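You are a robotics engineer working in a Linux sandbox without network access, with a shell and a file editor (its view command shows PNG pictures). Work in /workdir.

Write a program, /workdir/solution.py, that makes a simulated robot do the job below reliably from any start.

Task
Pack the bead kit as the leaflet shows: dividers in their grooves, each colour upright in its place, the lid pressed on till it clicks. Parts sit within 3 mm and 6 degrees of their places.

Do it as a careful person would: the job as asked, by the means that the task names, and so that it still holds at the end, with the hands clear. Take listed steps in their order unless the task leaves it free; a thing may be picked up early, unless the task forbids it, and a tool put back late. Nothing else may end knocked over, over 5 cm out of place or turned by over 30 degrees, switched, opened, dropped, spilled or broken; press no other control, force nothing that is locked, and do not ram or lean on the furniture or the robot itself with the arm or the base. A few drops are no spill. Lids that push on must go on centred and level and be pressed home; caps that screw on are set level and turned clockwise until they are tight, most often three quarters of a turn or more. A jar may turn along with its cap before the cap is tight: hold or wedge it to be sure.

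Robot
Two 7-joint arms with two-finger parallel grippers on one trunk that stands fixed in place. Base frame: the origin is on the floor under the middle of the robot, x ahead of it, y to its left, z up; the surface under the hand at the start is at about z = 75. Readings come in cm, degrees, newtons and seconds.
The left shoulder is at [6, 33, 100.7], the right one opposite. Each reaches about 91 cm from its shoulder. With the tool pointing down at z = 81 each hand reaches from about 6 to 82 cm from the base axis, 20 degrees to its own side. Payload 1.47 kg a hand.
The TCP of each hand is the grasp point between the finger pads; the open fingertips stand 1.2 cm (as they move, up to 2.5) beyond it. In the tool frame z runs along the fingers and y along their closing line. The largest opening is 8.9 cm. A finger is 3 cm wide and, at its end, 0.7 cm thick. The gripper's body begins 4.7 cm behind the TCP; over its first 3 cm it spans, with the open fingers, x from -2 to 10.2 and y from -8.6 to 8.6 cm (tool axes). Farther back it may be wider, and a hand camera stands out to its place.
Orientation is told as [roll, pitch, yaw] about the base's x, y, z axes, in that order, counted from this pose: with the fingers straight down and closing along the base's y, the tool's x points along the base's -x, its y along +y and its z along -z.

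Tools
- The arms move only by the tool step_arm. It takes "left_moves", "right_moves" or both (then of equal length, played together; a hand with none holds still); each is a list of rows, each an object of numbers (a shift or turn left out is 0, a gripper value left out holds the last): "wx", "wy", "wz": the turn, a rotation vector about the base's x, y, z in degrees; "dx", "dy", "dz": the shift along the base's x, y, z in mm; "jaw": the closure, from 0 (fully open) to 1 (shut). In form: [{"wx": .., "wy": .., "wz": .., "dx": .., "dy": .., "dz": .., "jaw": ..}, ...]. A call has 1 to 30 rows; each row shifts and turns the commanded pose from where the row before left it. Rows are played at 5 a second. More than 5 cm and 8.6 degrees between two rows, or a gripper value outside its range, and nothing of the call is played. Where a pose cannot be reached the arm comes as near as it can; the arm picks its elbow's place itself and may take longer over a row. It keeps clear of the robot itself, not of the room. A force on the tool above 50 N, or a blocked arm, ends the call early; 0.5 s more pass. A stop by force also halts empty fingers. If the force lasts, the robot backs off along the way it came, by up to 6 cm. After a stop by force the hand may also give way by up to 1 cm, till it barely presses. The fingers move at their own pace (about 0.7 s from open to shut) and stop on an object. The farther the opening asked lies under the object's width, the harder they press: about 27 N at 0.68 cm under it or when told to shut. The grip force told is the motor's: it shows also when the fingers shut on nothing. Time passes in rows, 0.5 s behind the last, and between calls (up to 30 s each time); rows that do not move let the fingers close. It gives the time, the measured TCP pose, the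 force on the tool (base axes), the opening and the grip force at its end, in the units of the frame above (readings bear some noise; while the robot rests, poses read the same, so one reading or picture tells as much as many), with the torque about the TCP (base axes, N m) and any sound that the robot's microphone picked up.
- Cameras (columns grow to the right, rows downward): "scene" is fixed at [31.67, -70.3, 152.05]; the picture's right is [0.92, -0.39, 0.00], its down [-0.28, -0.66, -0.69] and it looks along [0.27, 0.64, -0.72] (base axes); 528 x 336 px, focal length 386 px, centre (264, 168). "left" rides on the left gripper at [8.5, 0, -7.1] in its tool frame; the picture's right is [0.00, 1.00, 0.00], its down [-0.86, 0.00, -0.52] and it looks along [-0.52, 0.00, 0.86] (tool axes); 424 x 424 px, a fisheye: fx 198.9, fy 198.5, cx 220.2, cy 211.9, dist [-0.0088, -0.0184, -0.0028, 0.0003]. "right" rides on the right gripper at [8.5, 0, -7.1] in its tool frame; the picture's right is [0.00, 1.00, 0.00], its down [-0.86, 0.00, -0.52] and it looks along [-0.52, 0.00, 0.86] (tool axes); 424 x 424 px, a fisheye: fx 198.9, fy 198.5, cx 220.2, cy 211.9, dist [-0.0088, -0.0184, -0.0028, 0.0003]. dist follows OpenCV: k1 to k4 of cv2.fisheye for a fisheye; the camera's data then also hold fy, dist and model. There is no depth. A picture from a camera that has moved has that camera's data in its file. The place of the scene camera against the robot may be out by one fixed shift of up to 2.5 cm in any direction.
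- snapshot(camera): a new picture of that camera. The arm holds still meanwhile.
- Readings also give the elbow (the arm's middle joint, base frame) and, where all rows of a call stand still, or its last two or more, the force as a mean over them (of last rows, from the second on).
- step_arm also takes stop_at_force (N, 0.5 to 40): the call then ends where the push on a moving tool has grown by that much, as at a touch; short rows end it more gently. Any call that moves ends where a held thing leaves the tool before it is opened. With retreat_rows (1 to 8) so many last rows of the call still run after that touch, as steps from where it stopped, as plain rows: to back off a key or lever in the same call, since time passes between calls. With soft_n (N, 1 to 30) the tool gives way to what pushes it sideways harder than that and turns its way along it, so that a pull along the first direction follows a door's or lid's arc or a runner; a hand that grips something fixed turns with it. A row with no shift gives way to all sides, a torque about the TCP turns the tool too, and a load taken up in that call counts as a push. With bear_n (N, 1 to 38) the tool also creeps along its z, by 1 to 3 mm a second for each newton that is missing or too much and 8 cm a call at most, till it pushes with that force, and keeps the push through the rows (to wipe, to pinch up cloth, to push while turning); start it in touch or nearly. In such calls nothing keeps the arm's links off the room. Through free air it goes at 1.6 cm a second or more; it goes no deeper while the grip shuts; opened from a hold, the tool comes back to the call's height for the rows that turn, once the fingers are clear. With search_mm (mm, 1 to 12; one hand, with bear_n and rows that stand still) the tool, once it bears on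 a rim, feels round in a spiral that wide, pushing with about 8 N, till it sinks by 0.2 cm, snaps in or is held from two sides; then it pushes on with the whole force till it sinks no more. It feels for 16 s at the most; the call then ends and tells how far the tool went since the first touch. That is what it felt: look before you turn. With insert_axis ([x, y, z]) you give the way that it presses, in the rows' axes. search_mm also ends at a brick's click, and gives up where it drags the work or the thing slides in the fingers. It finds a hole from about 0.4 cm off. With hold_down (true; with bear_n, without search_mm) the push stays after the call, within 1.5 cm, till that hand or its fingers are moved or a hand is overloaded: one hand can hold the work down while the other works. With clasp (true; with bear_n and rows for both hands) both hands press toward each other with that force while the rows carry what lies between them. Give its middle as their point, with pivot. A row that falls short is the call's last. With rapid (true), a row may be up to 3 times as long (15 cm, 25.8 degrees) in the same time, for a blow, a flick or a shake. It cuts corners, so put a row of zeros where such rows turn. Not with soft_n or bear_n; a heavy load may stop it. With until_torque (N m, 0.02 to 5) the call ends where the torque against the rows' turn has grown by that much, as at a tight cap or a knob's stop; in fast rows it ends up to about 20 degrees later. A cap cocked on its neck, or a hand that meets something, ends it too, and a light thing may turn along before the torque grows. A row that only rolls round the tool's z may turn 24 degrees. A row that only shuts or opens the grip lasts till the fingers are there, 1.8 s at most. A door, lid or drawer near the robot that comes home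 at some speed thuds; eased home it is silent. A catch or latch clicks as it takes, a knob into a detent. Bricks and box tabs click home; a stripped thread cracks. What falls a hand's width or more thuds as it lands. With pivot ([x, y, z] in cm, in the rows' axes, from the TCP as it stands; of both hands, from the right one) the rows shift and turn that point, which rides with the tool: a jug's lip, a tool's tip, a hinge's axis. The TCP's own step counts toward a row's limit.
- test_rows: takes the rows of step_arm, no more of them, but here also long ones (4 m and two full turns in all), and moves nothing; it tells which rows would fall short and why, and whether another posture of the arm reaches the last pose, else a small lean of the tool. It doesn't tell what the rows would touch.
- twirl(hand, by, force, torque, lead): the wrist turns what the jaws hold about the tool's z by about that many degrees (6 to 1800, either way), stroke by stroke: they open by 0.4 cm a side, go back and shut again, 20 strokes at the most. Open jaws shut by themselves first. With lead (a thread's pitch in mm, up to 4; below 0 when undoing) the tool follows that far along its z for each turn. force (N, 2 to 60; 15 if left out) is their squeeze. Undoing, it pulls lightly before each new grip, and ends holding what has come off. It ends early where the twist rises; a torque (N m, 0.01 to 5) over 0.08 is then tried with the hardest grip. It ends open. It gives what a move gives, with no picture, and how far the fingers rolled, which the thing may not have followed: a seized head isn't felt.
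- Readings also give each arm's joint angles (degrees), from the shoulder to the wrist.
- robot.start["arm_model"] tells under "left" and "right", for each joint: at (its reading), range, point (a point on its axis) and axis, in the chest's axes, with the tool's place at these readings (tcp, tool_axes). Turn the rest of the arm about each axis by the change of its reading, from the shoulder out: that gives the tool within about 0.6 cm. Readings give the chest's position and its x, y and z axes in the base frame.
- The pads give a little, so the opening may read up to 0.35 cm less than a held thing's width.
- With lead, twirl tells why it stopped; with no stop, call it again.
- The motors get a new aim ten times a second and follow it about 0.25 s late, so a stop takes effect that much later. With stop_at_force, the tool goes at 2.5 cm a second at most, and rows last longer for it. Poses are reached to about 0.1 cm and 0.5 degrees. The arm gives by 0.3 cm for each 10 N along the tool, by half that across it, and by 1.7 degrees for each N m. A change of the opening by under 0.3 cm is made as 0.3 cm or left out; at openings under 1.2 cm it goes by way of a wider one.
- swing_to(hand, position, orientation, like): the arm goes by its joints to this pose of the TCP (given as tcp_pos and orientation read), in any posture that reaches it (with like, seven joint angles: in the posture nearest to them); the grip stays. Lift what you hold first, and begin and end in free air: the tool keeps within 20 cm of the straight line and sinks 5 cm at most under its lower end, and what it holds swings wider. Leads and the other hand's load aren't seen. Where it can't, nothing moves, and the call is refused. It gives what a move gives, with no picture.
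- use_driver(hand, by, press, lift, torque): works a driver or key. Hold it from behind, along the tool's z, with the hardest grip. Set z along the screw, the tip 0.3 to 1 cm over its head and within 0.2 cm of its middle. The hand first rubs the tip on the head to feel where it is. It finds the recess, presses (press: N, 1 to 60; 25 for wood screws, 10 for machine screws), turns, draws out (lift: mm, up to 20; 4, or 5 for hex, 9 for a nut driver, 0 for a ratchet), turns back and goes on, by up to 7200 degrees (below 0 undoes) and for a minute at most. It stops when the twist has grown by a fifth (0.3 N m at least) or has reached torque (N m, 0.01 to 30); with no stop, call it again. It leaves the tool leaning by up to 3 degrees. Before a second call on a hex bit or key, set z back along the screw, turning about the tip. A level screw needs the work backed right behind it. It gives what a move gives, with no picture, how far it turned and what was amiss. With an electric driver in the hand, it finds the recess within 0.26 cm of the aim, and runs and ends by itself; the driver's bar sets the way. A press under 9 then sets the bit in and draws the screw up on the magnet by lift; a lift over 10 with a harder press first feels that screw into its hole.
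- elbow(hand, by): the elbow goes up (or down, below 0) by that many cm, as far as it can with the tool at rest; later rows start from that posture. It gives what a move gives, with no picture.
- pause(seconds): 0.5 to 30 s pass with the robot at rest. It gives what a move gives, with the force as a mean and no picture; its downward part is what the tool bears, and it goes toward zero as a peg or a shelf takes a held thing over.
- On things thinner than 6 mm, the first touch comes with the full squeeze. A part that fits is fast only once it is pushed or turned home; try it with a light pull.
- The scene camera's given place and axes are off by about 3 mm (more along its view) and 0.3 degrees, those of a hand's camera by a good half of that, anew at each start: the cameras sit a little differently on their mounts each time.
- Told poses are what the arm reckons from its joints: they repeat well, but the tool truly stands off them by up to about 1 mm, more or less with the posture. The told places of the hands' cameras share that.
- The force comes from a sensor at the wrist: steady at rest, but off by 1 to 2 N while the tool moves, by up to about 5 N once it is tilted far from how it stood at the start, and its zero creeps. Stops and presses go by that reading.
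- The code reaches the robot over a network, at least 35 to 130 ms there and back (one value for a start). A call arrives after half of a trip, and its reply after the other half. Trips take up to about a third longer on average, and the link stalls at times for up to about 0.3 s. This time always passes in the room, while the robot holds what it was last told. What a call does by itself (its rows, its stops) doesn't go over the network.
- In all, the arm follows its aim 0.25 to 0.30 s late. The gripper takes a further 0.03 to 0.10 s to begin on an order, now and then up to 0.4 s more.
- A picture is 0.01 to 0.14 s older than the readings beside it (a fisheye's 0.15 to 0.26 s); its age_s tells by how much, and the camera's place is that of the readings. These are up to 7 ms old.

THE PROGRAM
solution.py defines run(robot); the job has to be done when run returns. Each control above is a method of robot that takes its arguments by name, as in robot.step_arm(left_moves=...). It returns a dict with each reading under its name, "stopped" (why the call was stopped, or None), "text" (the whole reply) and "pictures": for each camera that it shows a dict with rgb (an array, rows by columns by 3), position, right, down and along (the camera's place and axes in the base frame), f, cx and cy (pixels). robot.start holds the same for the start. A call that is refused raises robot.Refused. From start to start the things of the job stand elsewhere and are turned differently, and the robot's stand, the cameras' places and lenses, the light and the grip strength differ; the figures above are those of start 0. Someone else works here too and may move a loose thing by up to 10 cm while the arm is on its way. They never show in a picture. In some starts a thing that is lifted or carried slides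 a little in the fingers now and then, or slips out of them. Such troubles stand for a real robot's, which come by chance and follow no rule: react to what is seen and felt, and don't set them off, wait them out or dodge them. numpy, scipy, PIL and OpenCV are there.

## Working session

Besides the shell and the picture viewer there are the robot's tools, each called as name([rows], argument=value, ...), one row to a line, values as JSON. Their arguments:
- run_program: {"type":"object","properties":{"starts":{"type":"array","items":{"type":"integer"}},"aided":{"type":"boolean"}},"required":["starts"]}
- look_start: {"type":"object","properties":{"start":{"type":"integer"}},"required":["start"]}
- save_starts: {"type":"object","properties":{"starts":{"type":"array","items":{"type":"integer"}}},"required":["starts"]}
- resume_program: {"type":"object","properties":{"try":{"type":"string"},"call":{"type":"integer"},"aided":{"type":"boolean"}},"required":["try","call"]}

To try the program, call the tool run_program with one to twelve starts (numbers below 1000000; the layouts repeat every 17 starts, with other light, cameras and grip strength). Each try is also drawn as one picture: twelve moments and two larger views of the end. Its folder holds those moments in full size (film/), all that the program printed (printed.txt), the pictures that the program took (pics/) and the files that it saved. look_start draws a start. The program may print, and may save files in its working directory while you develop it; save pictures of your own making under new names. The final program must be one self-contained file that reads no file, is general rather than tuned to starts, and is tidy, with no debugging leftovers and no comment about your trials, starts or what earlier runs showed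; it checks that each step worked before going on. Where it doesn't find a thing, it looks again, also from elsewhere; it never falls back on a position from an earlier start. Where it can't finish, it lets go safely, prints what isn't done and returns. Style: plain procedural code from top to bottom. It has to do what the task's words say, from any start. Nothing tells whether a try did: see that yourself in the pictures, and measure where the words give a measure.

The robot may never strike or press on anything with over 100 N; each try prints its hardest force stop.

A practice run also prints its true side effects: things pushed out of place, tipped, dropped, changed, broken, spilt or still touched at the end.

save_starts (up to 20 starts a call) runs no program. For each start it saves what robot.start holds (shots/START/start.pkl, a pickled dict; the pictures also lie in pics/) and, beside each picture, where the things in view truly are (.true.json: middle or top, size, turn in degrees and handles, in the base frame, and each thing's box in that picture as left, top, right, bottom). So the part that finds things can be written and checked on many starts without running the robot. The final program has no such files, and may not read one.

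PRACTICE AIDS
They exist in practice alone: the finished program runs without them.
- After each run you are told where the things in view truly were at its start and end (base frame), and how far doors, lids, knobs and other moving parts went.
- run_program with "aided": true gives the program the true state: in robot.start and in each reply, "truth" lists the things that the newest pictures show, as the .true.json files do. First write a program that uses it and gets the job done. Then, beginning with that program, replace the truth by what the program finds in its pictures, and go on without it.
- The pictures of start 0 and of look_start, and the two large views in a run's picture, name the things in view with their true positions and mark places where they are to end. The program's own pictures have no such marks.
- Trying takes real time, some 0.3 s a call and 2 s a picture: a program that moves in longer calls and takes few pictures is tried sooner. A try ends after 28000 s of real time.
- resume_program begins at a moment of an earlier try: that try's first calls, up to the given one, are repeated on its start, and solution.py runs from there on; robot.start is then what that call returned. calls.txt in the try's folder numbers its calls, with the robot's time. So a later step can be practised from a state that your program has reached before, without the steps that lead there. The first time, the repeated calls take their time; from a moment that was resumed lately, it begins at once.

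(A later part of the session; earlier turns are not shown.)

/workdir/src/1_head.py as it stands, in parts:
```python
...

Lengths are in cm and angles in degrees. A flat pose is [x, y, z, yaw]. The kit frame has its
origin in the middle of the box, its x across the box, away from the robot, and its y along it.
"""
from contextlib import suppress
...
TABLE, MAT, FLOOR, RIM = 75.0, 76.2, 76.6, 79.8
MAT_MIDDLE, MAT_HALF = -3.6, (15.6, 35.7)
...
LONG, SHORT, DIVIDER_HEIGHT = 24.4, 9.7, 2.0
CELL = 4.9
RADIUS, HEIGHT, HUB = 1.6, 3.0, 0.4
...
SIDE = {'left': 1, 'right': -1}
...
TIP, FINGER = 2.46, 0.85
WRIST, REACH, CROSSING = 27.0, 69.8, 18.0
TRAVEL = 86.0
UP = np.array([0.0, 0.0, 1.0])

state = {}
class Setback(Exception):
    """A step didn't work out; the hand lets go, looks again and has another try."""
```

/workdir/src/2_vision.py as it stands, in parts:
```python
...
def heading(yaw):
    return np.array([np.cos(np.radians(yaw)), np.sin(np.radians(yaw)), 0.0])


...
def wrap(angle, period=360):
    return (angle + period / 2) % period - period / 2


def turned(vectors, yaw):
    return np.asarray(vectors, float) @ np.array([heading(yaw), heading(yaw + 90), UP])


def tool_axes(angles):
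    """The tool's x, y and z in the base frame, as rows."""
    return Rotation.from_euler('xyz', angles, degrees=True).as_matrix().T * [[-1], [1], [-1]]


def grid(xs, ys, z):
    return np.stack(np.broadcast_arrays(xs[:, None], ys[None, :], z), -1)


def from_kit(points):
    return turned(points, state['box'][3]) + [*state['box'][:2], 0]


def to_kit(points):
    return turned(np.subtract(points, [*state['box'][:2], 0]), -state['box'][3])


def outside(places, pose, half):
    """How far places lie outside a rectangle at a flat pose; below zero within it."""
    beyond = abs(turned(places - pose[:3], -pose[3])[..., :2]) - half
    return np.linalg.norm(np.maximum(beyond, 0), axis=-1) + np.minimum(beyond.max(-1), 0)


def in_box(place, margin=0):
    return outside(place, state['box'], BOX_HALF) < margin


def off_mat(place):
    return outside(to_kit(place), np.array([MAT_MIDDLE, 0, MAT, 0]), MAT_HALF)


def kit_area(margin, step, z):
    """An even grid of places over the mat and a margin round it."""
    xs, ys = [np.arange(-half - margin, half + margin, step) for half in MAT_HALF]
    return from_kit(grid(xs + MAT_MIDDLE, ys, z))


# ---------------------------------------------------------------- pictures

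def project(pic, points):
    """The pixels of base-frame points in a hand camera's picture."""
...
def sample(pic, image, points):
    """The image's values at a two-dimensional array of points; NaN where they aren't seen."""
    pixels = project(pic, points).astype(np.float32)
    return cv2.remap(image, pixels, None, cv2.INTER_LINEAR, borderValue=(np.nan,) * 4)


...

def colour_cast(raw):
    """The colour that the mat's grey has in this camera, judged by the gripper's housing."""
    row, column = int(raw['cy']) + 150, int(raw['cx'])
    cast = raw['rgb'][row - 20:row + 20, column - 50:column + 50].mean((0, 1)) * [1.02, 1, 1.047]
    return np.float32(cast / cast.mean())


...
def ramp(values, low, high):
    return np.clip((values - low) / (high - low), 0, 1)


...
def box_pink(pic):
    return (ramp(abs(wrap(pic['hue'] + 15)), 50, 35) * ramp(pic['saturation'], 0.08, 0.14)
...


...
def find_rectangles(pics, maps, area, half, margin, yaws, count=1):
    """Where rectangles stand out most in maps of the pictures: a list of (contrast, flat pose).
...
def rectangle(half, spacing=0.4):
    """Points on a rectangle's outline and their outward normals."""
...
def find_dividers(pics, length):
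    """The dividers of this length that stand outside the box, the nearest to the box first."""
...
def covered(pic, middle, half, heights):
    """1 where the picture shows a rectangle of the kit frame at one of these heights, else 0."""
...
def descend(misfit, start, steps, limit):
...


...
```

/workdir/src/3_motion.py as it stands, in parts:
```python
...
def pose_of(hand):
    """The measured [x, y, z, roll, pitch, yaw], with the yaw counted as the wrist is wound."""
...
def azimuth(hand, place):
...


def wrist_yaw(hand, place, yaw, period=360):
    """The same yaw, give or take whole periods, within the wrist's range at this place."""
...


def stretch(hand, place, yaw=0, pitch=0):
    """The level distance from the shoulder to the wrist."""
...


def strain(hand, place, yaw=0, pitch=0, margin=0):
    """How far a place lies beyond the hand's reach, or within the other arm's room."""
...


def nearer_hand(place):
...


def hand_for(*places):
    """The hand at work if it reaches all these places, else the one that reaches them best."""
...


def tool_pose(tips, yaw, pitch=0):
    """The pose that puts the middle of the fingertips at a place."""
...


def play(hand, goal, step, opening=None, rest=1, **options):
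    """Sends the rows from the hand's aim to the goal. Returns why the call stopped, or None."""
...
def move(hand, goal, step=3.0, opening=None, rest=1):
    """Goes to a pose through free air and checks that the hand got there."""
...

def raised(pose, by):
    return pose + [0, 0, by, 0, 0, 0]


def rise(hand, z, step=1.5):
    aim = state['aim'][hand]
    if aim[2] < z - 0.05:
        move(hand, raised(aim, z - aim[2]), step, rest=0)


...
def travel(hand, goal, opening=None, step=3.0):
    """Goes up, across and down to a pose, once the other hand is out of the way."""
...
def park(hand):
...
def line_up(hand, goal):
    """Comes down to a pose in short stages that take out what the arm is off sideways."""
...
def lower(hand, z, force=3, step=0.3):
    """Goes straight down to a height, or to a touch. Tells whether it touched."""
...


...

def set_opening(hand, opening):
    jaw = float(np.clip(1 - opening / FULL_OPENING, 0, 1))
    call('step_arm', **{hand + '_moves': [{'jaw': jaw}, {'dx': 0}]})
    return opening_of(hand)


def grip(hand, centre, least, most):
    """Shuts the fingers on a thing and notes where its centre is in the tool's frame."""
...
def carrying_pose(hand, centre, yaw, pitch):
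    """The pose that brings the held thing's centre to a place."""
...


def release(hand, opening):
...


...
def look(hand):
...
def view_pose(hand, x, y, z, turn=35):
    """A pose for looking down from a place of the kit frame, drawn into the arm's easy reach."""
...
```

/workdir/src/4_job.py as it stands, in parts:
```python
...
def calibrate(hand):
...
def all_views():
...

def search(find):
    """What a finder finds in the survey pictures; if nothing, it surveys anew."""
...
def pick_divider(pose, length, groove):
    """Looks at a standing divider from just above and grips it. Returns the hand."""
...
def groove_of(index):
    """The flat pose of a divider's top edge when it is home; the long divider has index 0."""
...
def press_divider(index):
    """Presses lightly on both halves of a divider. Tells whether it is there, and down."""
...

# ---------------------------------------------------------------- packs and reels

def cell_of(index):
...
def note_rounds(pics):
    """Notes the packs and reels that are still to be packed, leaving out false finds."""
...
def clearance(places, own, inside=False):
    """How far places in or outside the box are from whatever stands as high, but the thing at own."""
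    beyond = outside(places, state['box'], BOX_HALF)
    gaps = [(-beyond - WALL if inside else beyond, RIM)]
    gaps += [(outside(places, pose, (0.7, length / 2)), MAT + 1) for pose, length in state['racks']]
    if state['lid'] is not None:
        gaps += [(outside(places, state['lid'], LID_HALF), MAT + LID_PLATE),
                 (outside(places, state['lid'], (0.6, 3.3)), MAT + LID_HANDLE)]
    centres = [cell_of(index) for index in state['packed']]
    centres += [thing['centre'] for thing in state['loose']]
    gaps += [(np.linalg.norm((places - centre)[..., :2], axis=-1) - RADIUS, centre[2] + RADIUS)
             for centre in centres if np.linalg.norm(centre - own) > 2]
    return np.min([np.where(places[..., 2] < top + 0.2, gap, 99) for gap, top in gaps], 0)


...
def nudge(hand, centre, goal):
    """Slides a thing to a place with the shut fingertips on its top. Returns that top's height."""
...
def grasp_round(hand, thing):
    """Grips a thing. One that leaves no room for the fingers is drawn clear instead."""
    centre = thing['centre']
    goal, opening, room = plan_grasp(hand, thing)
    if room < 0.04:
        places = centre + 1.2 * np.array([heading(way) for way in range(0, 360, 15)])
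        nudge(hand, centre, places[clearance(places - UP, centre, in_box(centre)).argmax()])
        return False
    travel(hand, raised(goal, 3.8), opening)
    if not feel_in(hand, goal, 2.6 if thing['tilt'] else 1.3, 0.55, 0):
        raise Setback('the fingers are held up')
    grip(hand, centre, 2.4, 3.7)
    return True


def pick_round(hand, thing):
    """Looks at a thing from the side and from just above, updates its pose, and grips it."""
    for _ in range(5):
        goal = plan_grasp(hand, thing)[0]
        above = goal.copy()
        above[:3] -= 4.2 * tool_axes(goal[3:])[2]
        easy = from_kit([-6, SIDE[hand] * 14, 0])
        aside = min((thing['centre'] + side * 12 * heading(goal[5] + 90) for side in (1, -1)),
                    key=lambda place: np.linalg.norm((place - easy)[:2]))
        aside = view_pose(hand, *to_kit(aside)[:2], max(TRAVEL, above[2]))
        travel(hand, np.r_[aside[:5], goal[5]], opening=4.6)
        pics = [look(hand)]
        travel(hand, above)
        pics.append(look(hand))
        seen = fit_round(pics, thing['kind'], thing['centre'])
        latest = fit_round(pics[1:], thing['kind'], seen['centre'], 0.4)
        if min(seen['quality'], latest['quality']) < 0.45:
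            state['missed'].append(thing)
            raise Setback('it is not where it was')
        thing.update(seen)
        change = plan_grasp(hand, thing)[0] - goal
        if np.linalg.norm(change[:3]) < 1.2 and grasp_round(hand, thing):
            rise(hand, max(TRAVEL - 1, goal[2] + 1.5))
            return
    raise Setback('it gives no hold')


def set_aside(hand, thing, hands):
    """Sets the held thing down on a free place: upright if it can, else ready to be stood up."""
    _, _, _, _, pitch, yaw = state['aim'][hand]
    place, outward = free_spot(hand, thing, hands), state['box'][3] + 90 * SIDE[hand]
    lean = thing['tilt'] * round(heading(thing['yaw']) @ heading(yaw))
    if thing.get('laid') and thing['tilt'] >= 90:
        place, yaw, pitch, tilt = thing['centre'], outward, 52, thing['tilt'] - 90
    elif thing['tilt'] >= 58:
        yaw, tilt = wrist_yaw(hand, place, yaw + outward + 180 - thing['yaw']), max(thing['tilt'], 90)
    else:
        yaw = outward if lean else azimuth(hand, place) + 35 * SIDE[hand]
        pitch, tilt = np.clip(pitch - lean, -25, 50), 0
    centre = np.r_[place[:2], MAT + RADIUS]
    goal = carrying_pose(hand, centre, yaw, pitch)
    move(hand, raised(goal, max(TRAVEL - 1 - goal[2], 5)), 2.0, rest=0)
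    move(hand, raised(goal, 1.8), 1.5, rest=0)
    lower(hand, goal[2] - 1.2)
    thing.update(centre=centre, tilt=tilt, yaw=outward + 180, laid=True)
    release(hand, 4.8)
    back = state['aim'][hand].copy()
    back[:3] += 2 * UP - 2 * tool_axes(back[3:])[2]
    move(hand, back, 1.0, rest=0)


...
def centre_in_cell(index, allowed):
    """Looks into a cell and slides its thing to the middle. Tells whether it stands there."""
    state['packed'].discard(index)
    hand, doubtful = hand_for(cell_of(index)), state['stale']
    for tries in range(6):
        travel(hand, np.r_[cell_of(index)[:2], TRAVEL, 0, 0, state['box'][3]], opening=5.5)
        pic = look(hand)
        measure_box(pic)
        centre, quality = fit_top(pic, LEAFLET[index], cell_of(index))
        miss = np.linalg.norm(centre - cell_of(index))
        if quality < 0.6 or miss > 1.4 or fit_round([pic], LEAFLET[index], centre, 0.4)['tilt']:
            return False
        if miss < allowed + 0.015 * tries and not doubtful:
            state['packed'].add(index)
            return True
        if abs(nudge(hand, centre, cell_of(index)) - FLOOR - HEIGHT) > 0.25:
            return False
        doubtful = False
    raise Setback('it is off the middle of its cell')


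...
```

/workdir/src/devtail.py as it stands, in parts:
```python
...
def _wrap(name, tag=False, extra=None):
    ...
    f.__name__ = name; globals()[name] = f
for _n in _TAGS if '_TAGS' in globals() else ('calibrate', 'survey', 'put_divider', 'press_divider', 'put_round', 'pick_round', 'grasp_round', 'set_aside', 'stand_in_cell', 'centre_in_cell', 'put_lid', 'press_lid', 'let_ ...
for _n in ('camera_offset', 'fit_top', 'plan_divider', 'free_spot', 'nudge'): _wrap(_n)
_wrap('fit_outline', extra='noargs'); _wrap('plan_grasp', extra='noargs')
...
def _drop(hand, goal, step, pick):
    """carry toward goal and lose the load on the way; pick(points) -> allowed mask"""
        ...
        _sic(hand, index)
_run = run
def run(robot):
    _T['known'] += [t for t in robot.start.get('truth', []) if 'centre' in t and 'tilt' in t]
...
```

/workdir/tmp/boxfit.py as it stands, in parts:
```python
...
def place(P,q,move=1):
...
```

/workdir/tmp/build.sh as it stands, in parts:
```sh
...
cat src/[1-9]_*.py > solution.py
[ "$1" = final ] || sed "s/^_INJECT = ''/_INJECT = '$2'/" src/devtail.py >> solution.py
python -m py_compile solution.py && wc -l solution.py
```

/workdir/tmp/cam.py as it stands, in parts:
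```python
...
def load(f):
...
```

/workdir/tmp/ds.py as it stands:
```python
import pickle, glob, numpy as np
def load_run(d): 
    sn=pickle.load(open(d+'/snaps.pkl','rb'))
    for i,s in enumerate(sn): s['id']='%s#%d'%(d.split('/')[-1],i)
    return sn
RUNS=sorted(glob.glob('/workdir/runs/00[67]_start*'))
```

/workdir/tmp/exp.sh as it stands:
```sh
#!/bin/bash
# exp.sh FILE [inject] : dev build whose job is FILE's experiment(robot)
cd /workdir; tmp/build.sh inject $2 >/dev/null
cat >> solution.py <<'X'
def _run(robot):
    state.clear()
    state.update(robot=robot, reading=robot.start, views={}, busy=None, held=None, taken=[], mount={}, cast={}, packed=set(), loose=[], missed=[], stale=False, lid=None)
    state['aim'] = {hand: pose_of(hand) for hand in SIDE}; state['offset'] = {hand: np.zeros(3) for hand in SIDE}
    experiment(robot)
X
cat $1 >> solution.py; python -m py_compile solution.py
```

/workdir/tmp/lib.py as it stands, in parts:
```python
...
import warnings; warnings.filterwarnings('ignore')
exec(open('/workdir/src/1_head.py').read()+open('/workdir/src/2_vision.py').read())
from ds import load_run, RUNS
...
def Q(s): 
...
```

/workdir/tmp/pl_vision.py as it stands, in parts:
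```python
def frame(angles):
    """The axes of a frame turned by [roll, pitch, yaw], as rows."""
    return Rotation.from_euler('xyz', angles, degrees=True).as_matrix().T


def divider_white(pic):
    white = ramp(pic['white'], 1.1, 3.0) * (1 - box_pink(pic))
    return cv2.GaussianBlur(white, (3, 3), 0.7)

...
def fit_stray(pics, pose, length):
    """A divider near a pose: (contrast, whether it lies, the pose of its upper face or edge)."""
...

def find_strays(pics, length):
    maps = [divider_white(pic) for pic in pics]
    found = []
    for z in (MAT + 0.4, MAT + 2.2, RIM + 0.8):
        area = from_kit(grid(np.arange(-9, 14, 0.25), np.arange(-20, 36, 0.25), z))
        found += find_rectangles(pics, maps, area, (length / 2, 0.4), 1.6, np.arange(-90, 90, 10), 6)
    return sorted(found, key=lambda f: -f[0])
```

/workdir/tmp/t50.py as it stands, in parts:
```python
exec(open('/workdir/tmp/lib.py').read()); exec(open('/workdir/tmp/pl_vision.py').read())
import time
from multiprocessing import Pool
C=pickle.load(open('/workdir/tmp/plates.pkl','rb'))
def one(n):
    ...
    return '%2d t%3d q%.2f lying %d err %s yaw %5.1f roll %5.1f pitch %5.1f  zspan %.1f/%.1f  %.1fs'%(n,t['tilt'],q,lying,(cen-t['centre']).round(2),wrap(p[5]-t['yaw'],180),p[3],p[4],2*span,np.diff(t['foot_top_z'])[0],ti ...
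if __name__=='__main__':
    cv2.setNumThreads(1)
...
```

```bash
cd /workdir/tmp; python - <<'X'
s=open('pl_vision.py').read()
i=s.index('def find_strays')
s=s[:i]+'''def find_stray(pics, length, known):
    """The best fit of a divider that is none of the known ones (flat pose, length), or None."""
    def is_known(place, yaw):
        return any(outside(place, pose, (0.7, size / 2)) < 0 and abs(wrap(yaw - pose[3] - 90, 180)) < 15
                   and abs(place[2] - pose[2]) < 0.5 for pose, size in known)

    maps = [divider_white(pic) * covered(pic, MAT_MIDDLE, np.subtract(MAT_HALF, 1), [MAT]) for pic in pics]
    fits = []
    for z in (MAT + 0.4, MAT + 2.2, RIM - 0.5, RIM + 0.8):
        area = from_kit(grid(np.arange(-8, 12, 0.25), np.arange(-16, 34, 0.25), z))
        for contrast, pose in find_rectangles(pics, maps, area, (length / 2, 0.3), 1.4, np.arange(-90, 90, 7.5), 8):
            if contrast > 0.1 and not is_known(pose[:3], pose[3]):
                fits.append(fit_stray(pics, np.r_[pose[:3], 0, 0, pose[3]], length))
    state['fits'] = fits
    return sorted([fit for fit in fits if not is_known(fit[2][:3], fit[2][5])], key=lambda fit: -fit[0])
'''
open('pl_vision.py','w').write(s)
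X
cat > t51.py <<'X'
exec(open('/workdir/tmp/lib.py').read()); exec(open('/workdir/tmp/pl_vision.py').read())
import time
from multiprocessing import Pool
C=pickle.load(open('/workdir/tmp/plates.pkl','rb'))
def one(n):
    c=C[n]; state['box']=c['box']; t=c['t']; L=t['size'][0]
    pics=[Q(s) for s in c['survey']]; t0=time.time()
    known=[(np.r_[np.array(u['centre'])+UP,u['yaw']+90],u['size'][0]) for u in c['all'] if u!=t and u['tilt']==0]
    F=find_stray(pics,L,known); out=[]; seen=set()
    for q,lying,p in F:
        cen=p[:3]-frame(p[3:])[2]*(0.1 if lying else 1.0)
        def dist(u): return np.linalg.norm(cen-u['centre'])+abs(wrap(p[5]-u['yaw'],180))/20
        u=min(c['all'],key=dist); tag='*' if u==t else 'L' if 'long' in u['name'] else 's%d'%c['all'].index(u)
        tag=tag if dist(u)<1.2 else '?(%d,%d,%d)'%(*to_kit(p[:3])[:2],p[5])
        if tag not in seen: out.append('%s%s%.2f'%(tag,'_' if lying else '|',q)+('e%.1f'%dist(u) if tag=='*' else ''))
        seen.add(tag)
    return '%d t%d n%d %.0fs '%(n,t['tilt'],len(state['fits']),time.time()-t0)+' '.join(out[:6])
if __name__=='__main__':
    cv2.setNumThreads(1)
    with Pool(2) as P_: print('\n'.join(P_.map(one,range(len(C)))))
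X
python t51.py
```

```text
0 t0 n22 13s s1_0.50 *|0.43e0.2 ?(1,17,0)_0.16 ?(6,21,-91)_0.13 ?(-8,7,-89)|0.10 ?(-8,1,-90)_0.08
1 t0 n21 12s s1_0.50 ?(0,17,0)|0.20 ?(1,17,0)|0.20 ?(5,21,-88)_0.09 ?(-8,-8,-91)_0.08 ?(-8,1,-89)|0.08
2 t0 n21 12s s1_0.50 ?(0,17,0)|0.20 ?(1,17,0)|0.20 ?(5,21,-88)_0.09 ?(-8,-8,-91)_0.08 ?(-8,1,-89)|0.08
3 t0 n19 11s *|0.41e0.1 ?(-8,8,-90)_0.11 ?(-8,-7,-90)_0.09 ?(-7,5,-89)|0.08 ?(-7,-3,-90)|0.07 ?(-8,7,-84)_0.05
4 t81 n28 16s *_0.44e0.2 ?(0,-7,-88)|0.25 ?(0,7,-89)|0.25 ?(0,-6,-89)|0.23 ?(1,4,7)_0.20 ?(0,1,-61)_0.20
5 t0 n29 17s s1_0.44 *|0.40e0.2 ?(0,7,-89)|0.25 ?(0,6,-90)|0.25 ?(0,-7,-87)|0.24 ?(0,-2,-89)|0.24
6 t13 n29 17s s1_0.41 ?(0,7,-89)|0.25 ?(0,6,-90)|0.25 ?(-3,4,-28)_0.25 ?(0,-7,-88)|0.25 *|0.22e0.1
7 t111 n28 16s *_0.64e0.1 ?(3,22,-6)|0.23 ?(5,8,-5)_0.21 ?(1,26,-1)|0.21 ?(1,5,-81)|0.16 ?(0,11,20)_0.12
8 t0 n29 17s s1_0.64 *|0.42e0.1 ?(-3,9,-9)_0.29 ?(4,8,-11)_0.28 ?(-4,10,-10)_0.24 ?(2,19,5)|0.23
9 t0 n28 16s s1_0.65 *|0.42e0.1 ?(-3,9,-10)_0.29 ?(-4,10,-11)_0.26 ?(3,19,2)|0.22 ?(0,8,2)_0.18
10 t0 n23 14s *|0.44e0.1 ?(2,26,0)|0.19 ?(-7,7,-89)|0.12 ?(-8,7,-90)_0.11 ?(-8,-8,-90)_0.08 ?(-8,-3,-90)_0.06
11 t90 n26 15s *_0.40e0.2 ?(-3,5,-85)_0.18 ?(-1,1,74)_0.15 ?(-2,2,-65)_0.15 ?(-7,7,-89)|0.12 ?(-8,7,-89)_0.11
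12 t0 n26 15s s2_0.39 *|0.27e0.2 ?(3,18,2)|0.21 ?(-2,2,-63)_0.14 ?(-3,7,-80)_0.13 ?(-2,6,67)_0.12
13 t0 n26 16s s2_0.40 *|0.33e0.2 ?(3,18,1)|0.22 ?(-2,1,84)_0.17 ?(0,1,-78)|0.17 ?(-3,5,-80)_0.16
14 t13 n19 11s *|0.28e0.4 ?(1,6,-19)|0.14 ?(0,30,9)|0.12 ?(1,5,-8)|0.12 ?(-9,-8,-84)_0.07 ?(-9,3,-90)_0.06
15 t90 n23 13s *_0.28e0.7 s2_0.27 ?(-3,3,-85)_0.18 ?(0,8,-86)|0.13 ?(-2,-2,-63)_0.10 ?(-2,2,-62)_0.09
16 t90 n23 13s s1_0.28 *_0.27e0.3 ?(-3,3,-85)_0.18 ?(0,8,-86)|0.13 ?(-2,-2,-63)_0.10 ?(-2,2,-62)_0.09
17 t94 n31 19s *_0.48e0.3 s2_0.27 ?(0,8,-2)_0.20 ?(0,-7,-88)|0.20 ?(0,-5,-90)|0.20 ?(2,8,92)_0.17
18 t92 n32 18s *_0.44e0.3 ?(2,8,-26)_0.22 ?(0,-6,-89)|0.20 ?(0,8,-34)_0.18 s2_0.18 ?(1,7,-67)_0.17
19 t19 n32 18s s3_0.44 ?(2,8,-26)_0.22 ?(0,-6,-89)|0.20 ?(0,8,-34)_0.18 s2_0.18 ?(1,7,-67)_0.17
20 t90 n27 16s *_0.33e0.2 ?(1,26,0)|0.24 ?(1,23,0)|0.24 ?(5,4,-90)|0.23 ?(0,-2,-82)|0.17 ?(0,-12,-2)|0.16
21 t0 n28 17s *|0.43e0.2 s1_0.38 ?(1,26,0)|0.24 ?(-3,7,-84)_0.19 ?(0,-11,-1)|0.19 ?(0,7,-86)|0.18
22 t11 n28 17s *|0.41e0.2 s1_0.30 ?(1,26,0)|0.24 ?(0,-11,-13)|0.20 ?(-2,2,-80)_0.20 ?(2,8,-7)|0.18
23 t13 n29 17s s2|0.44 *|0.37e0.2 ?(0,-7,-89)|0.34 ?(0,7,-89)|0.29 s1_0.28 ?(-2,4,-83)_0.24
24 t0 n6 4s *|0.37e0.2 ?(7,-5,-85)|0.15 ?(-8,0,-90)_0.14 ?(-8,0,-91)_0.13
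25 t90 n24 14s *_0.66e0.2 ?(7,16,0)_0.28 ?(0,12,-88)|0.24 ?(0,-6,-78)|0.18 ?(4,18,4)_0.14 ?(-7,7,-89)|0.13
26 t0 n24 14s s1_0.47 ?(2,16,7)_0.29 ?(3,16,-6)_0.28 ?(0,12,-89)|0.21 ?(6,17,25)_0.19 ?(-2,-3,-90)|0.17
27 t90 n28 16s *_0.51e0.1 s1_0.47 ?(3,16,-6)_0.27 ?(3,9,-23)_0.26 ?(3,9,-8)_0.25 ?(0,11,-20)_0.21
28 t13 n29 17s s3_0.50 s1_0.45 *|0.34e0.2 ?(4,10,1)_0.28 ?(2,9,-21)_0.26 ?(4,16,-7)_0.24
29 t76 n27 16s *_0.54e0.1 ?(-2,8,-39)_0.28 ?(-2,8,-30)_0.22 ?(1,8,4)_0.20 ?(1,26,-3)|0.16 ?(0,11,75)_0.13
30 t90 n29 17s *_0.38e0.3 s1_0.35 ?(0,7,-91)|0.20 ?(2,26,0)|0.17 ?(1,8,-70)_0.17 ?(0,9,1)_0.17
31 t90 n29 17s s2_0.38 *_0.35e0.4 ?(0,7,-91)|0.20 ?(2,26,0)|0.17 ?(1,8,-70)_0.17 ?(0,9,1)_0.17
32 t0 n29 17s s2_0.37 s1_0.35 ?(0,-6,-84)|0.19 ?(-2,7,77)_0.17 ?(1,8,-70)_0.16 ?(0,8,-90)|0.16
33 t0 n28 16s *|0.43e0.1 s2_0.38 s1_0.36 ?(1,8,-70)_0.16 ?(0,8,-90)|0.15 ?(-1,8,60)_0.14
34 t90 n25 14s *_0.63e0.2 ?(3,17,-19)_0.22 ?(1,26,0)|0.13 ?(7,19,-106)_0.12 ?(4,19,-56)_0.11 ?(-8,8,-89)_0.11
35 t0 n25 15s s1_0.53 ?(0,16,0)_0.18 ?(-8,8,-90)_0.11 ?(8,18,56)_0.11 ?(0,13,10)_0.09 ?(-8,0,-89)_0.08
36 t0 n25 15s s1_0.52 *|0.35e0.3 ?(3,16,-8)_0.26 ?(3,16,-9)_0.26 ?(4,17,-19)_0.21 ?(2,2,4)|0.16
37 t0 n25 14s s1_0.53 *|0.38e0.2 ?(2,16,8)_0.28 ?(3,16,-8)_0.26 ?(0,16,0)_0.18 ?(1,2,-1)|0.17
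38 t0 n21 12s *|0.39e0.2 ?(0,-12,97)|0.15 ?(1,3,-89)|0.11 ?(-8,7,-89)|0.11 ?(-8,7,-90)_0.09 ?(-8,-3,-90)_0.07
39 t0 n24 14s *|0.43e0.1 ?(-2,7,-88)_0.15 ?(1,2,-80)|0.12 ?(0,2,-91)|0.11 ?(-8,7,-90)|0.11 ?(-2,5,-90)_0.10
40 t90 n23 13s *_0.43e0.2 ?(-3,4,-87)_0.18 ?(0,5,-94)|0.17 ?(-1,0,74)_0.15 ?(0,0,62)_0.15 ?(-8,7,-89)|0.11
41 t64 n27 15s *_0.58e0.1 s3_0.42 ?(0,5,-94)|0.16 ?(-1,0,75)_0.15 ?(0,-1,42)_0.14 ?(1,1,-90)_0.12
```

```bash
cd /workdir; rm -rf src_v2; cp -r src src_v2; python - <<'X'
import re
def sub(f,a,b):
    s=open(f).read(); assert s.count(a)==1,(f,a,s.count(a)); open(f,'w').write(s.replace(a,b))
H,V,M,J='src/1_head.py','src/2_vision.py','src/3_motion.py','src/4_job.py'
sub(H,'''Lengths are in cm and angles in degrees. A flat pose is [x, y, z, yaw]. The kit frame has its
origin in the middle of the box, its x across the box, away from the robot, and its y along it.
''','''Lengths are in cm and angles in degrees. A pose is [x, y, z, roll, pitch, yaw], and a flat pose
[x, y, z, yaw]. The kit frame has its origin in the middle of the box, its x across the box, away
from the robot, and its y along it.
''')
sub(H,"TRAVEL = 86.0\n","TRAVEL = 86.0\nMEETING, APART = np.array([50.0, 0.0, 96.0]), 5.2\n")
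sub(V,'''def tool_axes(angles):
    """The tool's x, y and z in the base frame, as rows."""
    return Rotation.from_euler('xyz', angles, degrees=True).as_matrix().T * [[-1], [1], [-1]]
''','''def frame(angles):
    """The axes of a frame that is turned by [roll, pitch, yaw], as rows."""
    return Rotation.from_euler('xyz', angles, degrees=True).as_matrix().T


def tool_axes(angles):
    return frame(angles) * [[-1], [1], [-1]]
''')
# move descend and covered up, next to their first users
s=open(V).read()
d=re.search(r'def descend\(.*?\n\n\n',s,re.S)[0]; s=s.replace(d,'')
s=s.replace('\n# ---------------------------------------------------------------- pictures\n',d[:-1]+'\n# ---------------------------------------------------------------- pictures\n').replace('MAT_MIDDLE, ys, z))\n\ndef','MAT_MIDDLE, ys, z))\n\n\ndef')
c=re.search(r'def covered\(.*?\n\n\n',s,re.S)[0]; s=s.replace(c,'')
s=s.replace('def colour_cast(',c+'def colour_cast(')
open(V,'w').write(s)
sub(V,'''# ---------------------------------------------------------------- packs and reels
''','''# ---------------------------------------------------------------- stray dividers

def divider_white(pic):
    return cv2.GaussianBlur(ramp(pic['white'], 1.1, 3.0) * (1 - box_pink(pic)), (3, 3), 0.7)


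def strip_contrast(pics, maps, pose, outline, gap):
    """By how much a strip at a pose is brighter than what lies a gap beyond its outline."""
    points, normals = outline
    inner = points - normals * min(gap, points[:, 1].max())
    places = pose[:3] + np.array([inner, points + gap * normals]) @ frame(pose[3:])
    steps = np.array([np.subtract(*sample(pic, image, places)) for pic, image in zip(pics, maps)])
    steps = np.nansum(steps, 0) / (np.isfinite(steps).sum(0) + 0.5)
    sides = [steps[normals[:, 1] == side].mean() for side in (1, -1, 0)]
    return 0.7 * np.mean(sides) + 0.3 * min(sides[:2])


def fit_stray(pics, pose, length):
    """The divider near a pose: whether it lies, and the pose of its upper face or top edge."""
    maps, fits = [divider_white(pic) for pic in pics], []
    for lying, slope in product((False, True), (0, 175 / length, -175 / length)):
        outline = rectangle((length / 2, DIVIDER_HEIGHT / 2 + 0.05 if lying else 0.1), length / 16)
        scale = np.array([1, 1, 1, 30 if lying else 0.001, 100 / length, 100 / length])
        guess = np.r_[pose[:3], 0, slope, pose[-1]] / scale
        for gap in (0.7, 0.4, 0.2):
            fit = descend(lambda x: -strip_contrast(pics, maps, x * scale, outline, gap),
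                          guess, [gap] * 6, 150)
            guess = fit.x
        fits.append({'contrast': -fit.fun, 'lying': lying, 'pose': guess * scale, 'length': length})
    return max(fits, key=lambda fit: fit['contrast'])


def among(pose, length, dividers):
    """Tells whether a find is one of these standing dividers, or a piece of one."""
    return any(outside(pose[:3], top, (0.7, size / 2)) < 0 and abs(wrap(pose[-1] - top[3] - 90, 180)) < 15
               and (size != length or pose[2] < top[2] + 0.4) for top, size in dividers)


def find_strays(pics, length, dividers):
    """What may be a divider of this length on the mat, lid or box, other than these; best first."""
    maps = [divider_white(pic) * covered(pic, MAT_MIDDLE, np.subtract(MAT_HALF, 1), [MAT])
            for pic in pics]
    peaks = [peak for z in (MAT + 0.4, MAT + 2.2, RIM - 0.4, RIM + 0.8) for peak in find_rectangles(
        pics, maps, kit_area(0, 0.25, z), (length / 2, 0.3), 1.4, np.arange(-90, 90, 7.5), 8)]
    fits = [fit_stray(pics, pose, length) for contrast, pose in peaks
            if contrast > 0.12 and not among(pose, length, dividers)]
    state['fits'] = fits
    return sorted((fit for fit in fits if fit['contrast'] > 0.2 and not among(fit['pose'], length, dividers)),
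                  key=lambda fit: -fit['contrast'])


def top_side(pics, stray):
    """1 if a lying divider's top edge is on the side of its pose's y, else -1, by its notches."""
    pose, short = stray['pose'], stray['length'] == SHORT
    along = np.arange(-0.8, 0.81, 0.05) + (0 if short else CELL / 2)
    dips = []
    for side in (1, -1):
        places = pose[:3] + grid(along, side * np.array([0.35, 0.55, 0.75]), 0) @ frame(pose[3:])
        lines = [sample(pic, divider_white(pic), places).mean(1) for pic in pics]
        dips.append(np.nansum([np.median(line) - line.min() for line in lines]))
    return 1 if (dips[0] < dips[1]) == short else -1


# ---------------------------------------------------------------- packs and reels
''')
sub(M,'''def raised(pose, by):
    return pose + [0, 0, by, 0, 0, 0]
''','''def raised(pose, by):
    return pose + [0, 0, by, 0, 0, 0]


def drawn_back(pose, by):
    return np.r_[pose[:3] - by * tool_axes(pose[3:])[2], pose[3:]]
''')
# nudge: general, and with the other motions
s=open(J).read()
n=re.search(r'def nudge\(.*?\n\n\n',s,re.S)[0]; s=s.replace(n,''); open(J,'w').write(s)
sub(M,'def set_opening(','''def nudge(hand, top, way, yaw):
    """Slides a thing some way with the shut fingertips on its top. Returns that top's height."""
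    travel(hand, tool_pose(top + 1.5 * UP, yaw), opening=0)
    if lower(hand, top[2] + TIP - 0.5, 2):
        play(hand, state['aim'][hand], 1, rest=2, bear_n=2.5)
        play(hand, state['aim'][hand] + np.r_[way[:2], np.zeros(4)], max(np.linalg.norm(way) / 26, 0.06),
             rest=3, bear_n=2.5)
    state['aim'][hand][2] = height = pose_of(hand)[2]
    rise(hand, TRAVEL - 1)
    return height - TIP


def set_opening(''')
sub(J,'''        places = centre + 1.2 * np.array([heading(way) for way in range(0, 360, 15)])
        nudge(hand, centre, places[clearance(places - UP, centre, in_box(centre)).argmax()])
''','''        ways = 1.2 * np.array([heading(way) for way in range(0, 360, 15)])
        way = ways[clearance(centre + ways - UP, centre, in_box(centre)).argmax()]
        nudge(hand, centre + HEIGHT / 2 * UP, way, state['box'][3])
''')
sub(J,'''        if abs(nudge(hand, centre, cell_of(index)) - FLOOR - HEIGHT) > 0.25:
''','''        top = nudge(hand, centre + HEIGHT / 2 * UP, cell_of(index) - centre, state['box'][3])
        if abs(top - FLOOR - HEIGHT) > 0.25:
''')
sub(J,'''        above = goal.copy()
        above[:3] -= 4.2 * tool_axes(goal[3:])[2]
''','''        above = drawn_back(goal, 4.2)
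''')
sub(J,'''    back = state['aim'][hand].copy()
    back[:3] += 2 * UP - 2 * tool_axes(back[3:])[2]
    move(hand, back, 1.0, rest=0)
''','''    move(hand, raised(drawn_back(state['aim'][hand], 2), 2), 1.0, rest=0)
''')
sub(J,'''    gaps += [(outside(places, pose, (0.7, length / 2)), MAT + 1) for pose, length in state['racks']]
''','''    gaps += [(outside(places, pose, (0.7, length / 2 - 0.7)), MAT + 0.8) for pose, length in state['racks']]
''')
s=open(J).read()
p=re.search(r'def put_divider\(.*?\n\n\n',s,re.S)[0]
s=s.replace(p,'''def look_at_stray(stray):
    """Fits a stray divider anew from close by. A lying one gets its top edge on its pose's y."""
    place, pics = stray['pose'][:3], []
    hand = nearer_hand(place)
    way = azimuth(hand, place)
    for ahead, aside, turn in ((3, -6, 35), (3, 6, 35), (0, 3, 125)):
        x, y, _ = to_kit(place + turned([ahead, SIDE[hand] * aside, 0], way))
        travel(hand, view_pose(hand, x, y, TRAVEL + 2, turn), opening=4.6)
        pics.append(look(hand))
    stray = fit_stray(pics, stray['pose'], stray['length'])
    pose = stray['pose']
    if stray['lying'] and top_side(pics, stray) < 0:
        pose[3:] = -pose[3], -pose[4], pose[5] + 180
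    pose[3:5] *= abs(pose[3:5]) > [12, 5]
    return stray


def plan_stray_grip(stray, opening):
    """The hand and pose for gripping a stray divider, or None where the fingers have no room.

    A standing one is taken by its faces, and a lying one by its edges, leaving enough of it ahead
    for the other hand.
    """
    pose, lying, end = stray['pose'], stray['lying'], stray['length'] / 2 + 0.4
    if pose[3] and not in_box(pose[:3]):
        return None
    fingers = np.array([(x, side * (opening / 2 + y), z + (0.2 if lying else -0.8)) for x in (-1.5, 0, 1.5)
                        for side in (1, -1) for y, z in ((0, 0), (FINGER, 0), (1.45, 0.9), (1.9, 3))])
    axes, plans = frame(pose[3:]), []
    for along, way, hand in product(np.linspace(-end, end - APART * lying, 25), (1, -1)[:2 - lying], SIDE):
        place = pose[:3] + along * axes[0]
        room = clearance(place + fingers @ axes, pose[:3], in_box(pose[:3])).min()
        yaw, pitch = wrist_yaw(hand, place, pose[5] + 90 - 90 * way), way * pose[4]
        cost = (abs(along + APART / 2 * lying) / 4 - place[2] - 2 * min(room, 0.6) + stretch(hand, place) / 50
                + 3 * strain(hand, place, yaw, pitch) + abs(SIDE[hand] * yaw - 35) / 300)
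        if room > 0.1:
            plans.append((cost, hand, np.r_[place + (TIP - 0.97) * axes[2], pose[3], pitch, yaw]))
    return min(plans, key=lambda plan: plan[0])[1:] if plans else None


def drag_stray(stray):
    """Draws a stray divider along its length, to the side where there is more room."""
    pose = stray['pose']
    line = np.linspace(-1, 1, 15)[:, None] * stray['length'] / 2 * frame(pose[3:])[0]

    def room(way):
        places = pose[:3] + line + way
        return np.minimum(np.minimum(clearance(places - UP, pose[:3], in_box(pose[:3])), -off_mat(places)), 2).sum()

    way = max((6 * heading(pose[5]), -6 * heading(pose[5])), key=room)
    top = pose[:3] + line[11 if way @ line[11] > 0 else 3]
    hand = hand_for(top, top + way)
    nudge(hand, top + 0.3 * UP * bool(pose[3]), way, wrist_yaw(hand, top, pose[5], 180))
    pose[:3] += way


def hand_over(giver):
    """The other hand takes by its faces the divider that this one holds by its edges. Returns it."""
    taker = spare = next(hand for hand in SIDE if hand != giver)
    angles = {hand: [45, 0, 70 + 90 * SIDE[hand]] for hand in SIDE}
    along, across, normal = frame(angles[giver])
    offer = np.r_[MEETING - APART / 2 * along + state['held'][2] * normal, angles[giver]]
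    travel(giver, np.r_[offer[:3], 0, 0, state['aim'][giver][5]])
    move(giver, offer, rest=2)
    top = offer[:3] + state['held'] @ tool_axes(angles[giver]) + DIVIDER_HEIGHT / 2 * across
    goal = np.r_[MEETING + APART / 2 * along + TIP * across, angles[taker]]
    state['busy'] = taker
    try:
        travel(taker, drawn_back(goal, 7), opening=2.6)
        move(taker, goal, 1.0, rest=2)
        grip(taker, top, 0.1, 0.5)
        spare = giver
    finally:
        set_opening(spare, 3)
        move(spare, drawn_back(state['aim'][spare], 8), 1.5, rest=0)
        park(spare)
        state['busy'] = giver if spare == taker else taker
    return taker


def stand_on_lid(hand, stray, lid):
    """Stands the held divider on the lid's plate. Returns the flat pose of its top edge."""
    shift, turn = ([3.3, 0, 0], 0) if stray['length'] == LONG else ([0, 7.5, 0], 90)
    places = [lid[:3] + side * turned(shift, lid[3]) + DIVIDER_HEIGHT * UP for side in (1, -1)]
    near, far = sorted(places, key=lambda place: np.linalg.norm(place - stray['pose'][:3]))
    top = near if np.linalg.norm(near - stray['pose'][:3]) > 3 else far
    state['source'] = goal = carrying_pose(hand, top, wrist_yaw(hand, top, lid[3] + turn + 90, 180), 0)
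    travel(hand, raised(goal, 4), step=2.0)
    move(hand, raised(goal, 1.2), 1.5, rest=0)
    if not lower(hand, goal[2] - 0.8, 2):
        raise Setback('there is nothing under the divider')
    release(hand, 1.8)
    rise(hand, TRAVEL)
    return np.r_[top, lid[3] + turn]


def recover_divider(index, length):
    """Stands a divider that has gone astray on the lid. Returns its flat pose; None if none is."""
    lid = search(find_lid)
    known = state['racks'] + [(groove_of(n), SHORT if n else LONG) for n in range(index + 1)]
    looks = map(look_at_stray, find_strays(all_views(), length, known)[:3])
    stray = next((one for one in looks if one['contrast'] > 0.28 and not among(one['pose'], length, known)), None)
    if stray is None:
        return None
    note_rounds(all_views())
    state['views'].clear()
    for _ in range(4):
        opening = 3.0 if stray['lying'] else 1.6
        plan = plan_stray_grip(stray, opening)
        if plan:
            break
        drag_stray(stray)
        stray = look_at_stray(stray)
        if stray['contrast'] < 0.28:
            raise Setback('the stray divider is not where it was drawn')
    else:
        raise Setback('there is no room to grip the stray divider')
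    hand, goal = plan
    travel(hand, raised(goal, 4), opening)
    line_up(hand, raised(goal, 1.8))
    if lower(hand, goal[2], 2) and stray['lying']:
        play(hand, state['aim'][hand], 1, rest=4, bear_n=3)
        state['aim'][hand][2] = pose_of(hand)[2]
    grip(hand, stray['pose'][:3] - 0.2 * stray['lying'] * UP, *((1.7, 2.3) if stray['lying'] else (0.1, 0.5)))
    rise(hand, TRAVEL + 1, 1.0)
    return stand_on_lid(hand_over(hand) if stray['lying'] else hand, stray, lid)


def put_divider(index):
    length, pose = SHORT if index else LONG, None
    if state['stale']:
        pose = recover_divider(index, length)
        if pose is None and press_divider(index):
            return
    if pose is None:
        pose = search(lambda pics: next((pose for pose in find_dividers(pics, length) if all(
            np.linalg.norm(pose[:2] - taken[:2]) > 1.5 for taken in state['taken'])), None))
    insert_divider(pick_divider(pose, length, groove_of(index)), index)
    state['taken'].append(pose)
    if not press_divider(index):
        raise Setback('the divider is not in its grooves')


''')
open(J,'w').write(s)
D='src/devtail.py'
sub(D,"'put_divider', 'press_divider',","'put_divider', 'press_divider', 'recover_divider', 'hand_over', 'stand_on_lid', 'drag_stray', 'pick_divider',")
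sub(D,"'free_spot', 'nudge'): _wrap(_n)","'free_spot', 'nudge', 'look_at_stray', 'plan_stray_grip', 'find_strays'): _wrap(_n)")
sub(D,"_run = run\n","""if 'divider' in _INJECT:
    _ins = insert_divider
    def insert_divider(hand, index):
        if ('d', index) not in _DONE and (index or 'long' in _INJECT):
            _DONE.add(('d', index)); _, _, _, _, pitch, yaw = state['aim'][hand]
            yaw += wrap(groove_of(index)[3] + 90 - yaw, 180)
            hover = carrying_pose(hand, groove_of(index)[:3] + (RIM - FLOOR + 1.7) * UP, yaw, pitch)
            rise(hand, hover[2], 1.0)
            _drop(hand, hover, 2.0, lambda P: np.ones(len(P), bool))
        _ins(hand, index)
    def put_round(index): raise SystemExit
_run = run
""")
X
cat > tmp/e5.py <<'X'
def experiment(robot):
    state['box'] = np.array([59, 4.9, RIM, 0]); state['busy'] = 'left'; set_opening('left', 0)
    for hand in SIDE: calibrate(hand)
    state['racks'] = [(np.r_[from_kit([9.5, 0, 78.2]), 0], LONG)] + [(np.r_[from_kit([3, 18.5 + 4 * k, 78.2]), 90], SHORT) for k in range(4)]
    state['stale'] = True
    try: put_divider(4)
    except Setback as e: print('SETBACK', e)
    look(state['busy'])
X
tmp/exp.sh tmp/e5.py; cat tmp/ev2.sh; sed -n 210,220p runs/027_start25/calls.txt | cut -c1-150
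```

```text
#!/bin/bash
# ev2.sh RUN from count : compact events (counted in output lines)
grep -E "^>> (put_|check|grasp|nudge|set_aside|stand)|^## |= nudge|TRUTH|^!! SETBACK in (put_|check)|fit_round 2" /workdir/runs/$1/log.txt | sed -n '/## DROP/,$p' | sed -e 's/, /,/g; s/kind=//; s/centre=//; s/quality=/q/; s/gain=/g/; s/  */ /g; s/TRUTH pony bead/T/; s/TRUTH elastic cord/T/; s/TRUTH/T/; s/SETBACK in //; s/ = nudge/>> nudge/; s/\(>> grasp_round\|>> set_aside\|>> nudge\).*/\1/; s/ = fit_round 2//' | cut -c1-${4:-110} | tr '\n' '~' | sed 's/~>> grasp_round/ GRASP/g; s/~>> nudge/ NUDGE/g; s/~>> set_aside/ ASIDE/g; s/~ T / | /g' | tr '~' '\n' | sed -n "${2:-1},$((${2:-1}+${3:-50}))p" 
210 316.2 s step_arm
211 317.3 s step_arm
212 318.3 s step_arm
213 321.1 s step_arm
214 322.5 s step_arm
215 325.7 s step_arm
216 325.8 s snapshot
217 328.1 s step_arm
218 328.2 s snapshot
219 330.2 s step_arm
220 330.3 s snapshot
```

resume_program(try="027_start25", call=215, aided=true)

```text
start 25: the program ran to its end; ended at 530 s after 121 calls; force stops 0; side effects: none; picture: runs/032_start25/film.png
truly, at the start (base frame, cm): long divider middle [68.5, 5.0, 77.2], turned -90.0 degrees; short divider middle [62.0, 23.5, 77.2], turned 0.0 degrees; short divider middle [62.0, 27.5, 77.2], turned 0.0 degrees; short divider middle [62.0, 31.5, 77.2], turned 0.0 degrees; short divider middle [62.0, 35.5, 77.2], turned 0.0 degrees; pony bead pack middle [67.4, -30.0, 77.7], turned -136.0 degrees; pony bead pack middle [58.0, 44.8, 76.6], turned 2.0 degrees; pony bead pack middle [63.8, -15.4, 77.7], turned 169.0 degrees; pony bead pack middle [49.7, 44.7, 76.6], turned 177.0 degrees; elastic cord reel middle [48.0, -19.2, 77.7], turned -93.0 degrees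; elastic cord reel middle [45.9, 29.4, 77.7], turned -56.0 degrees; pony bead pack middle [35.9, 20.7, 76.6], turned 95.0 degrees; pony bead pack middle [56.5, -14.1, 77.7], turned 171.0 degrees; pony bead pack middle [59.0, -22.3, 77.7], turned -74.0 degrees; pony bead pack middle [67.3, -22.0, 77.7], turned 96.0 degrees; bead kit lid middle [45.8, 5.0, 78.0], turned -90.0 degrees
truly, at the end (base frame, cm): long divider middle [59.0, 4.9, 77.6], turned -90.0 degrees; short divider middle [59.0, 12.2, 77.6], turned 0.0 degrees; short divider middle [59.0, 7.3, 77.6], turned 0.0 degrees; short divider middle [59.0, 2.4, 77.6], turned 0.0 degrees; short divider middle [61.8, 31.0, 77.0], turned 0.0 degrees; pony bead pack middle [67.4, -30.0, 77.7], turned -136.0 degrees; pony bead pack middle [58.0, 44.8, 76.6], turned 2.0 degrees; pony bead pack middle [63.8, -15.4, 77.7], turned 169.0 degrees; pony bead pack middle [49.7, 44.7, 76.6], turned 177.0 degrees; elastic cord reel middle [48.0, -19.2, 77.7], turned -93.0 degrees; elastic cord reel middle [45.9, 29.4, 77.7], turned -56.0 degrees; pony bead pack middle [35.9, 20.7, 76.6], turned 95.0 degrees; pony bead pack middle [56.5, -14.1, 77.7], turned 171.0 degrees; pony bead pack middle [59.0, -22.3, 77.7], turned -74.0 degrees; pony bead pack middle [67.3, -22.0, 77.7], turned 96.0 degrees; bead kit lid middle [45.8, 5.0, 78.0], turned -90.0 degrees
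SETBACK it is nowhere to be seen
elbow 34.5 time 529 pics 51
```

```bash
cd /workdir
grep -v "^   [0-9]\|snap\|fit_outline" runs/032_start25/log.txt | cut -c1-330 | sed -n 15,60p
```

```text
     TRUTH bead kit work board [55.5, 5.0, 76.0] -90.0 0
>> calibrate (left)
     TRUTH short divider [61.8, 31.0, 77.0] 0.0 90
     TRUTH pony bead pack [58.0, 44.8, 76.6] 2.0 90
  = camera_offset (pic0) -> [0.25 0.28 0.04] 
>> calibrate (right)
  = camera_offset (pic2) -> [ 0.15  0.14 -0.43] 
>> put_divider (4)
>> recover_divider (4, 9.70)
>> survey (right, 0)
     TRUTH pony bead pack [49.7, 44.7, 76.6] 177.0 90
>> survey (left, 0)
  = find_lid ((pic4, pic5, pic6, pic7, pic8, pic9, pic10, pic11, pic12, pic13)) -> [45.79  5.17 77.62  0.  ] (0.75)
  = find_strays ((pic4, pic5, pic6, pic7, pic8, pic9, pic10, pic11, pic12, pic13), 9.70, (([68.25  4.99 78.2   0.  ], 24.40), ([61.65 23.46 78.2  90.  ], 9.70), ([61.63 27.46 78.2  90.  ], 9.70), ([61.61 31.46 78.2  90.  ], 9.70), ([61.59 35.46 78.2  90.  ], 9.70), ([58.75  4.94 78.6   0.29], 24.40), ([58.71 12.29 78.6  90.29], 
  = look_at_stray ({contrast=0.23 lying=True pose=[66.7  30.94 76.98  6.06  3.26 -0.3 ] length=9.70}) -> {contrast=0.78 lying=True pose=[ 61.78  30.93  77.12  -0.    -0.   179.76] length=9.70} 
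  = look_at_stray ({contrast=0.21 lying=True pose=[  41.89   36.17   78.07  -27.04   57.86 -113.37] length=9.70}) -> {contrast=0.26 lying=True pose=[ 40.99  36.6   79.24   0.   -44.78 -97.68] length=9.70} 
>> press_divider (4)
>> feel_in (left, [56.33 -2.42 80.76  0.    0.   90.29], 2.40, 0.55)
  = find_dividers ((pic4, pic5, pic6, pic7, pic8, pic9, pic10, pic11, pic12, pic13), 9.70) -> () (0.23, 0.18, 0.16, 0.13, 0.13, 0.12, 0.09, 0.08)
>> survey (left, 0)
>> survey (right, 0)
  = find_dividers ((pic25, pic26, pic27, pic28, pic29, pic20, pic21, pic22, pic23, pic24), 9.70) -> () (0.23, 0.18, 0.17, 0.17, 0.14, 0.13, 0.10, 0.08)
>> survey (right, 5)
>> survey (left, 5)
  = find_dividers ((pic30, pic31, pic32, pic33, pic34, pic35, pic36, pic37, pic38, pic39), 9.70) -> () (0.29, 0.22, 0.22, 0.22, 0.17, 0.13, 0.12, 0.12)
>> survey (left, -5)
>> survey (right, -5)
  = find_dividers ((pic45, pic46, pic47, pic48, pic49, pic40, pic41, pic42, pic43, pic44), 9.70) -> () (0.27, 0.27, 0.19, 0.15, 0.14, 0.12, 0.11, 0.10)
!! SETBACK in put_divider it is nowhere to be seen
```

```bash
cd /workdir; cat > tmp/ed.py <<'X'
import re
H,V,M,J,D=['/workdir/src/'+f for f in ('1_head.py','2_vision.py','3_motion.py','4_job.py','devtail.py')]
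def sub(f,a,b):
    s=open(f).read(); assert s.count(a)==1,(f,a,s.count(a)); open(f,'w').write(s.replace(a,b))
def func(f,name,b):
    s=open(f).read(); m=re.search(r'^def %s\(.*?\n\n\n'%name,s,re.S|re.M); open(f,'w').write(s.replace(m[0],b.rstrip('\n')+'\n\n\n' if b else ''))
X
python - <<'X'
exec(open('/workdir/tmp/ed.py').read())
func(V,'among','''def among(pose, length, dividers):
    """Tells whether a top edge at this pose belongs to one of these standing dividers."""
    return any(outside(pose[:3], top, (0.7, size / 2)) < 0 and abs(wrap(pose[-1] - top[3] - 90, 180)) < 15
               and -1.5 < pose[2] - top[2] < (0.4 if size == length else 3) for top, size in dividers)


def is_stray(fit, dividers, least):
    return fit['contrast'] > least and (fit['lying'] or not among(fit['pose'], fit['length'], dividers))
''')
sub(V,'''    return sorted((fit for fit in fits if fit['contrast'] > 0.2 and not among(fit['pose'], length, dividers)),
                  key=lambda fit: -fit['contrast'])
''','''    return sorted((fit for fit in fits if is_stray(fit, dividers, 0.2)), key=lambda fit: -fit['contrast'])
''')
sub(J,"stray = next((one for one in looks if one['contrast'] > 0.28 and not among(one['pose'], length, known)), None)","stray = next((fit for fit in looks if is_stray(fit, known, 0.3)), None)")
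sub(J,"if stray['contrast'] < 0.28:","if not is_stray(stray, known, 0.3):")
X
cat > tmp/dv.sh <<'X'
#!/bin/bash
# dv.sh RUN [from count]: divider recovery events
grep -E "^>> (put_div|recover|hand_over|stand_on|drag|pick_div)|^## |= look_at|= plan_stray|TRUTH (short|long)|^!! SETBACK in put|Error" /workdir/runs/$1/log.txt | sed -n '6,$p' | sed -E 's/= look_at_stray \(\{contrast=([0-9.]+).*-> /look \1 /; s/= plan_stray_grip .*-> /plan /; s/ length=[0-9.]*//; s/(>> (stand_on_lid|drag_stray|pick_divider|recover_divider)).*/\1/; s/, /,/g; s/  */ /g; s/TRUTH (short|long) divider/T/' | cut -c1-140 | tr '\n' '~' | sed 's/~>> recover_divider//g; s/~>> stand_on_lid/ STAND/g; s/~>> drag_stray/ DRAG/g; s/~>> pick_divider/ PICK/g; s/~>> hand_over/ HAND/g; s/~ T / | /g' | tr '~' '\n' | sed -n "${2:-1},$((${2:-1}+${3:-60}))p"
X
chmod +x tmp/dv.sh; tmp/exp.sh tmp/e5.py
```

```text
(no output)
```

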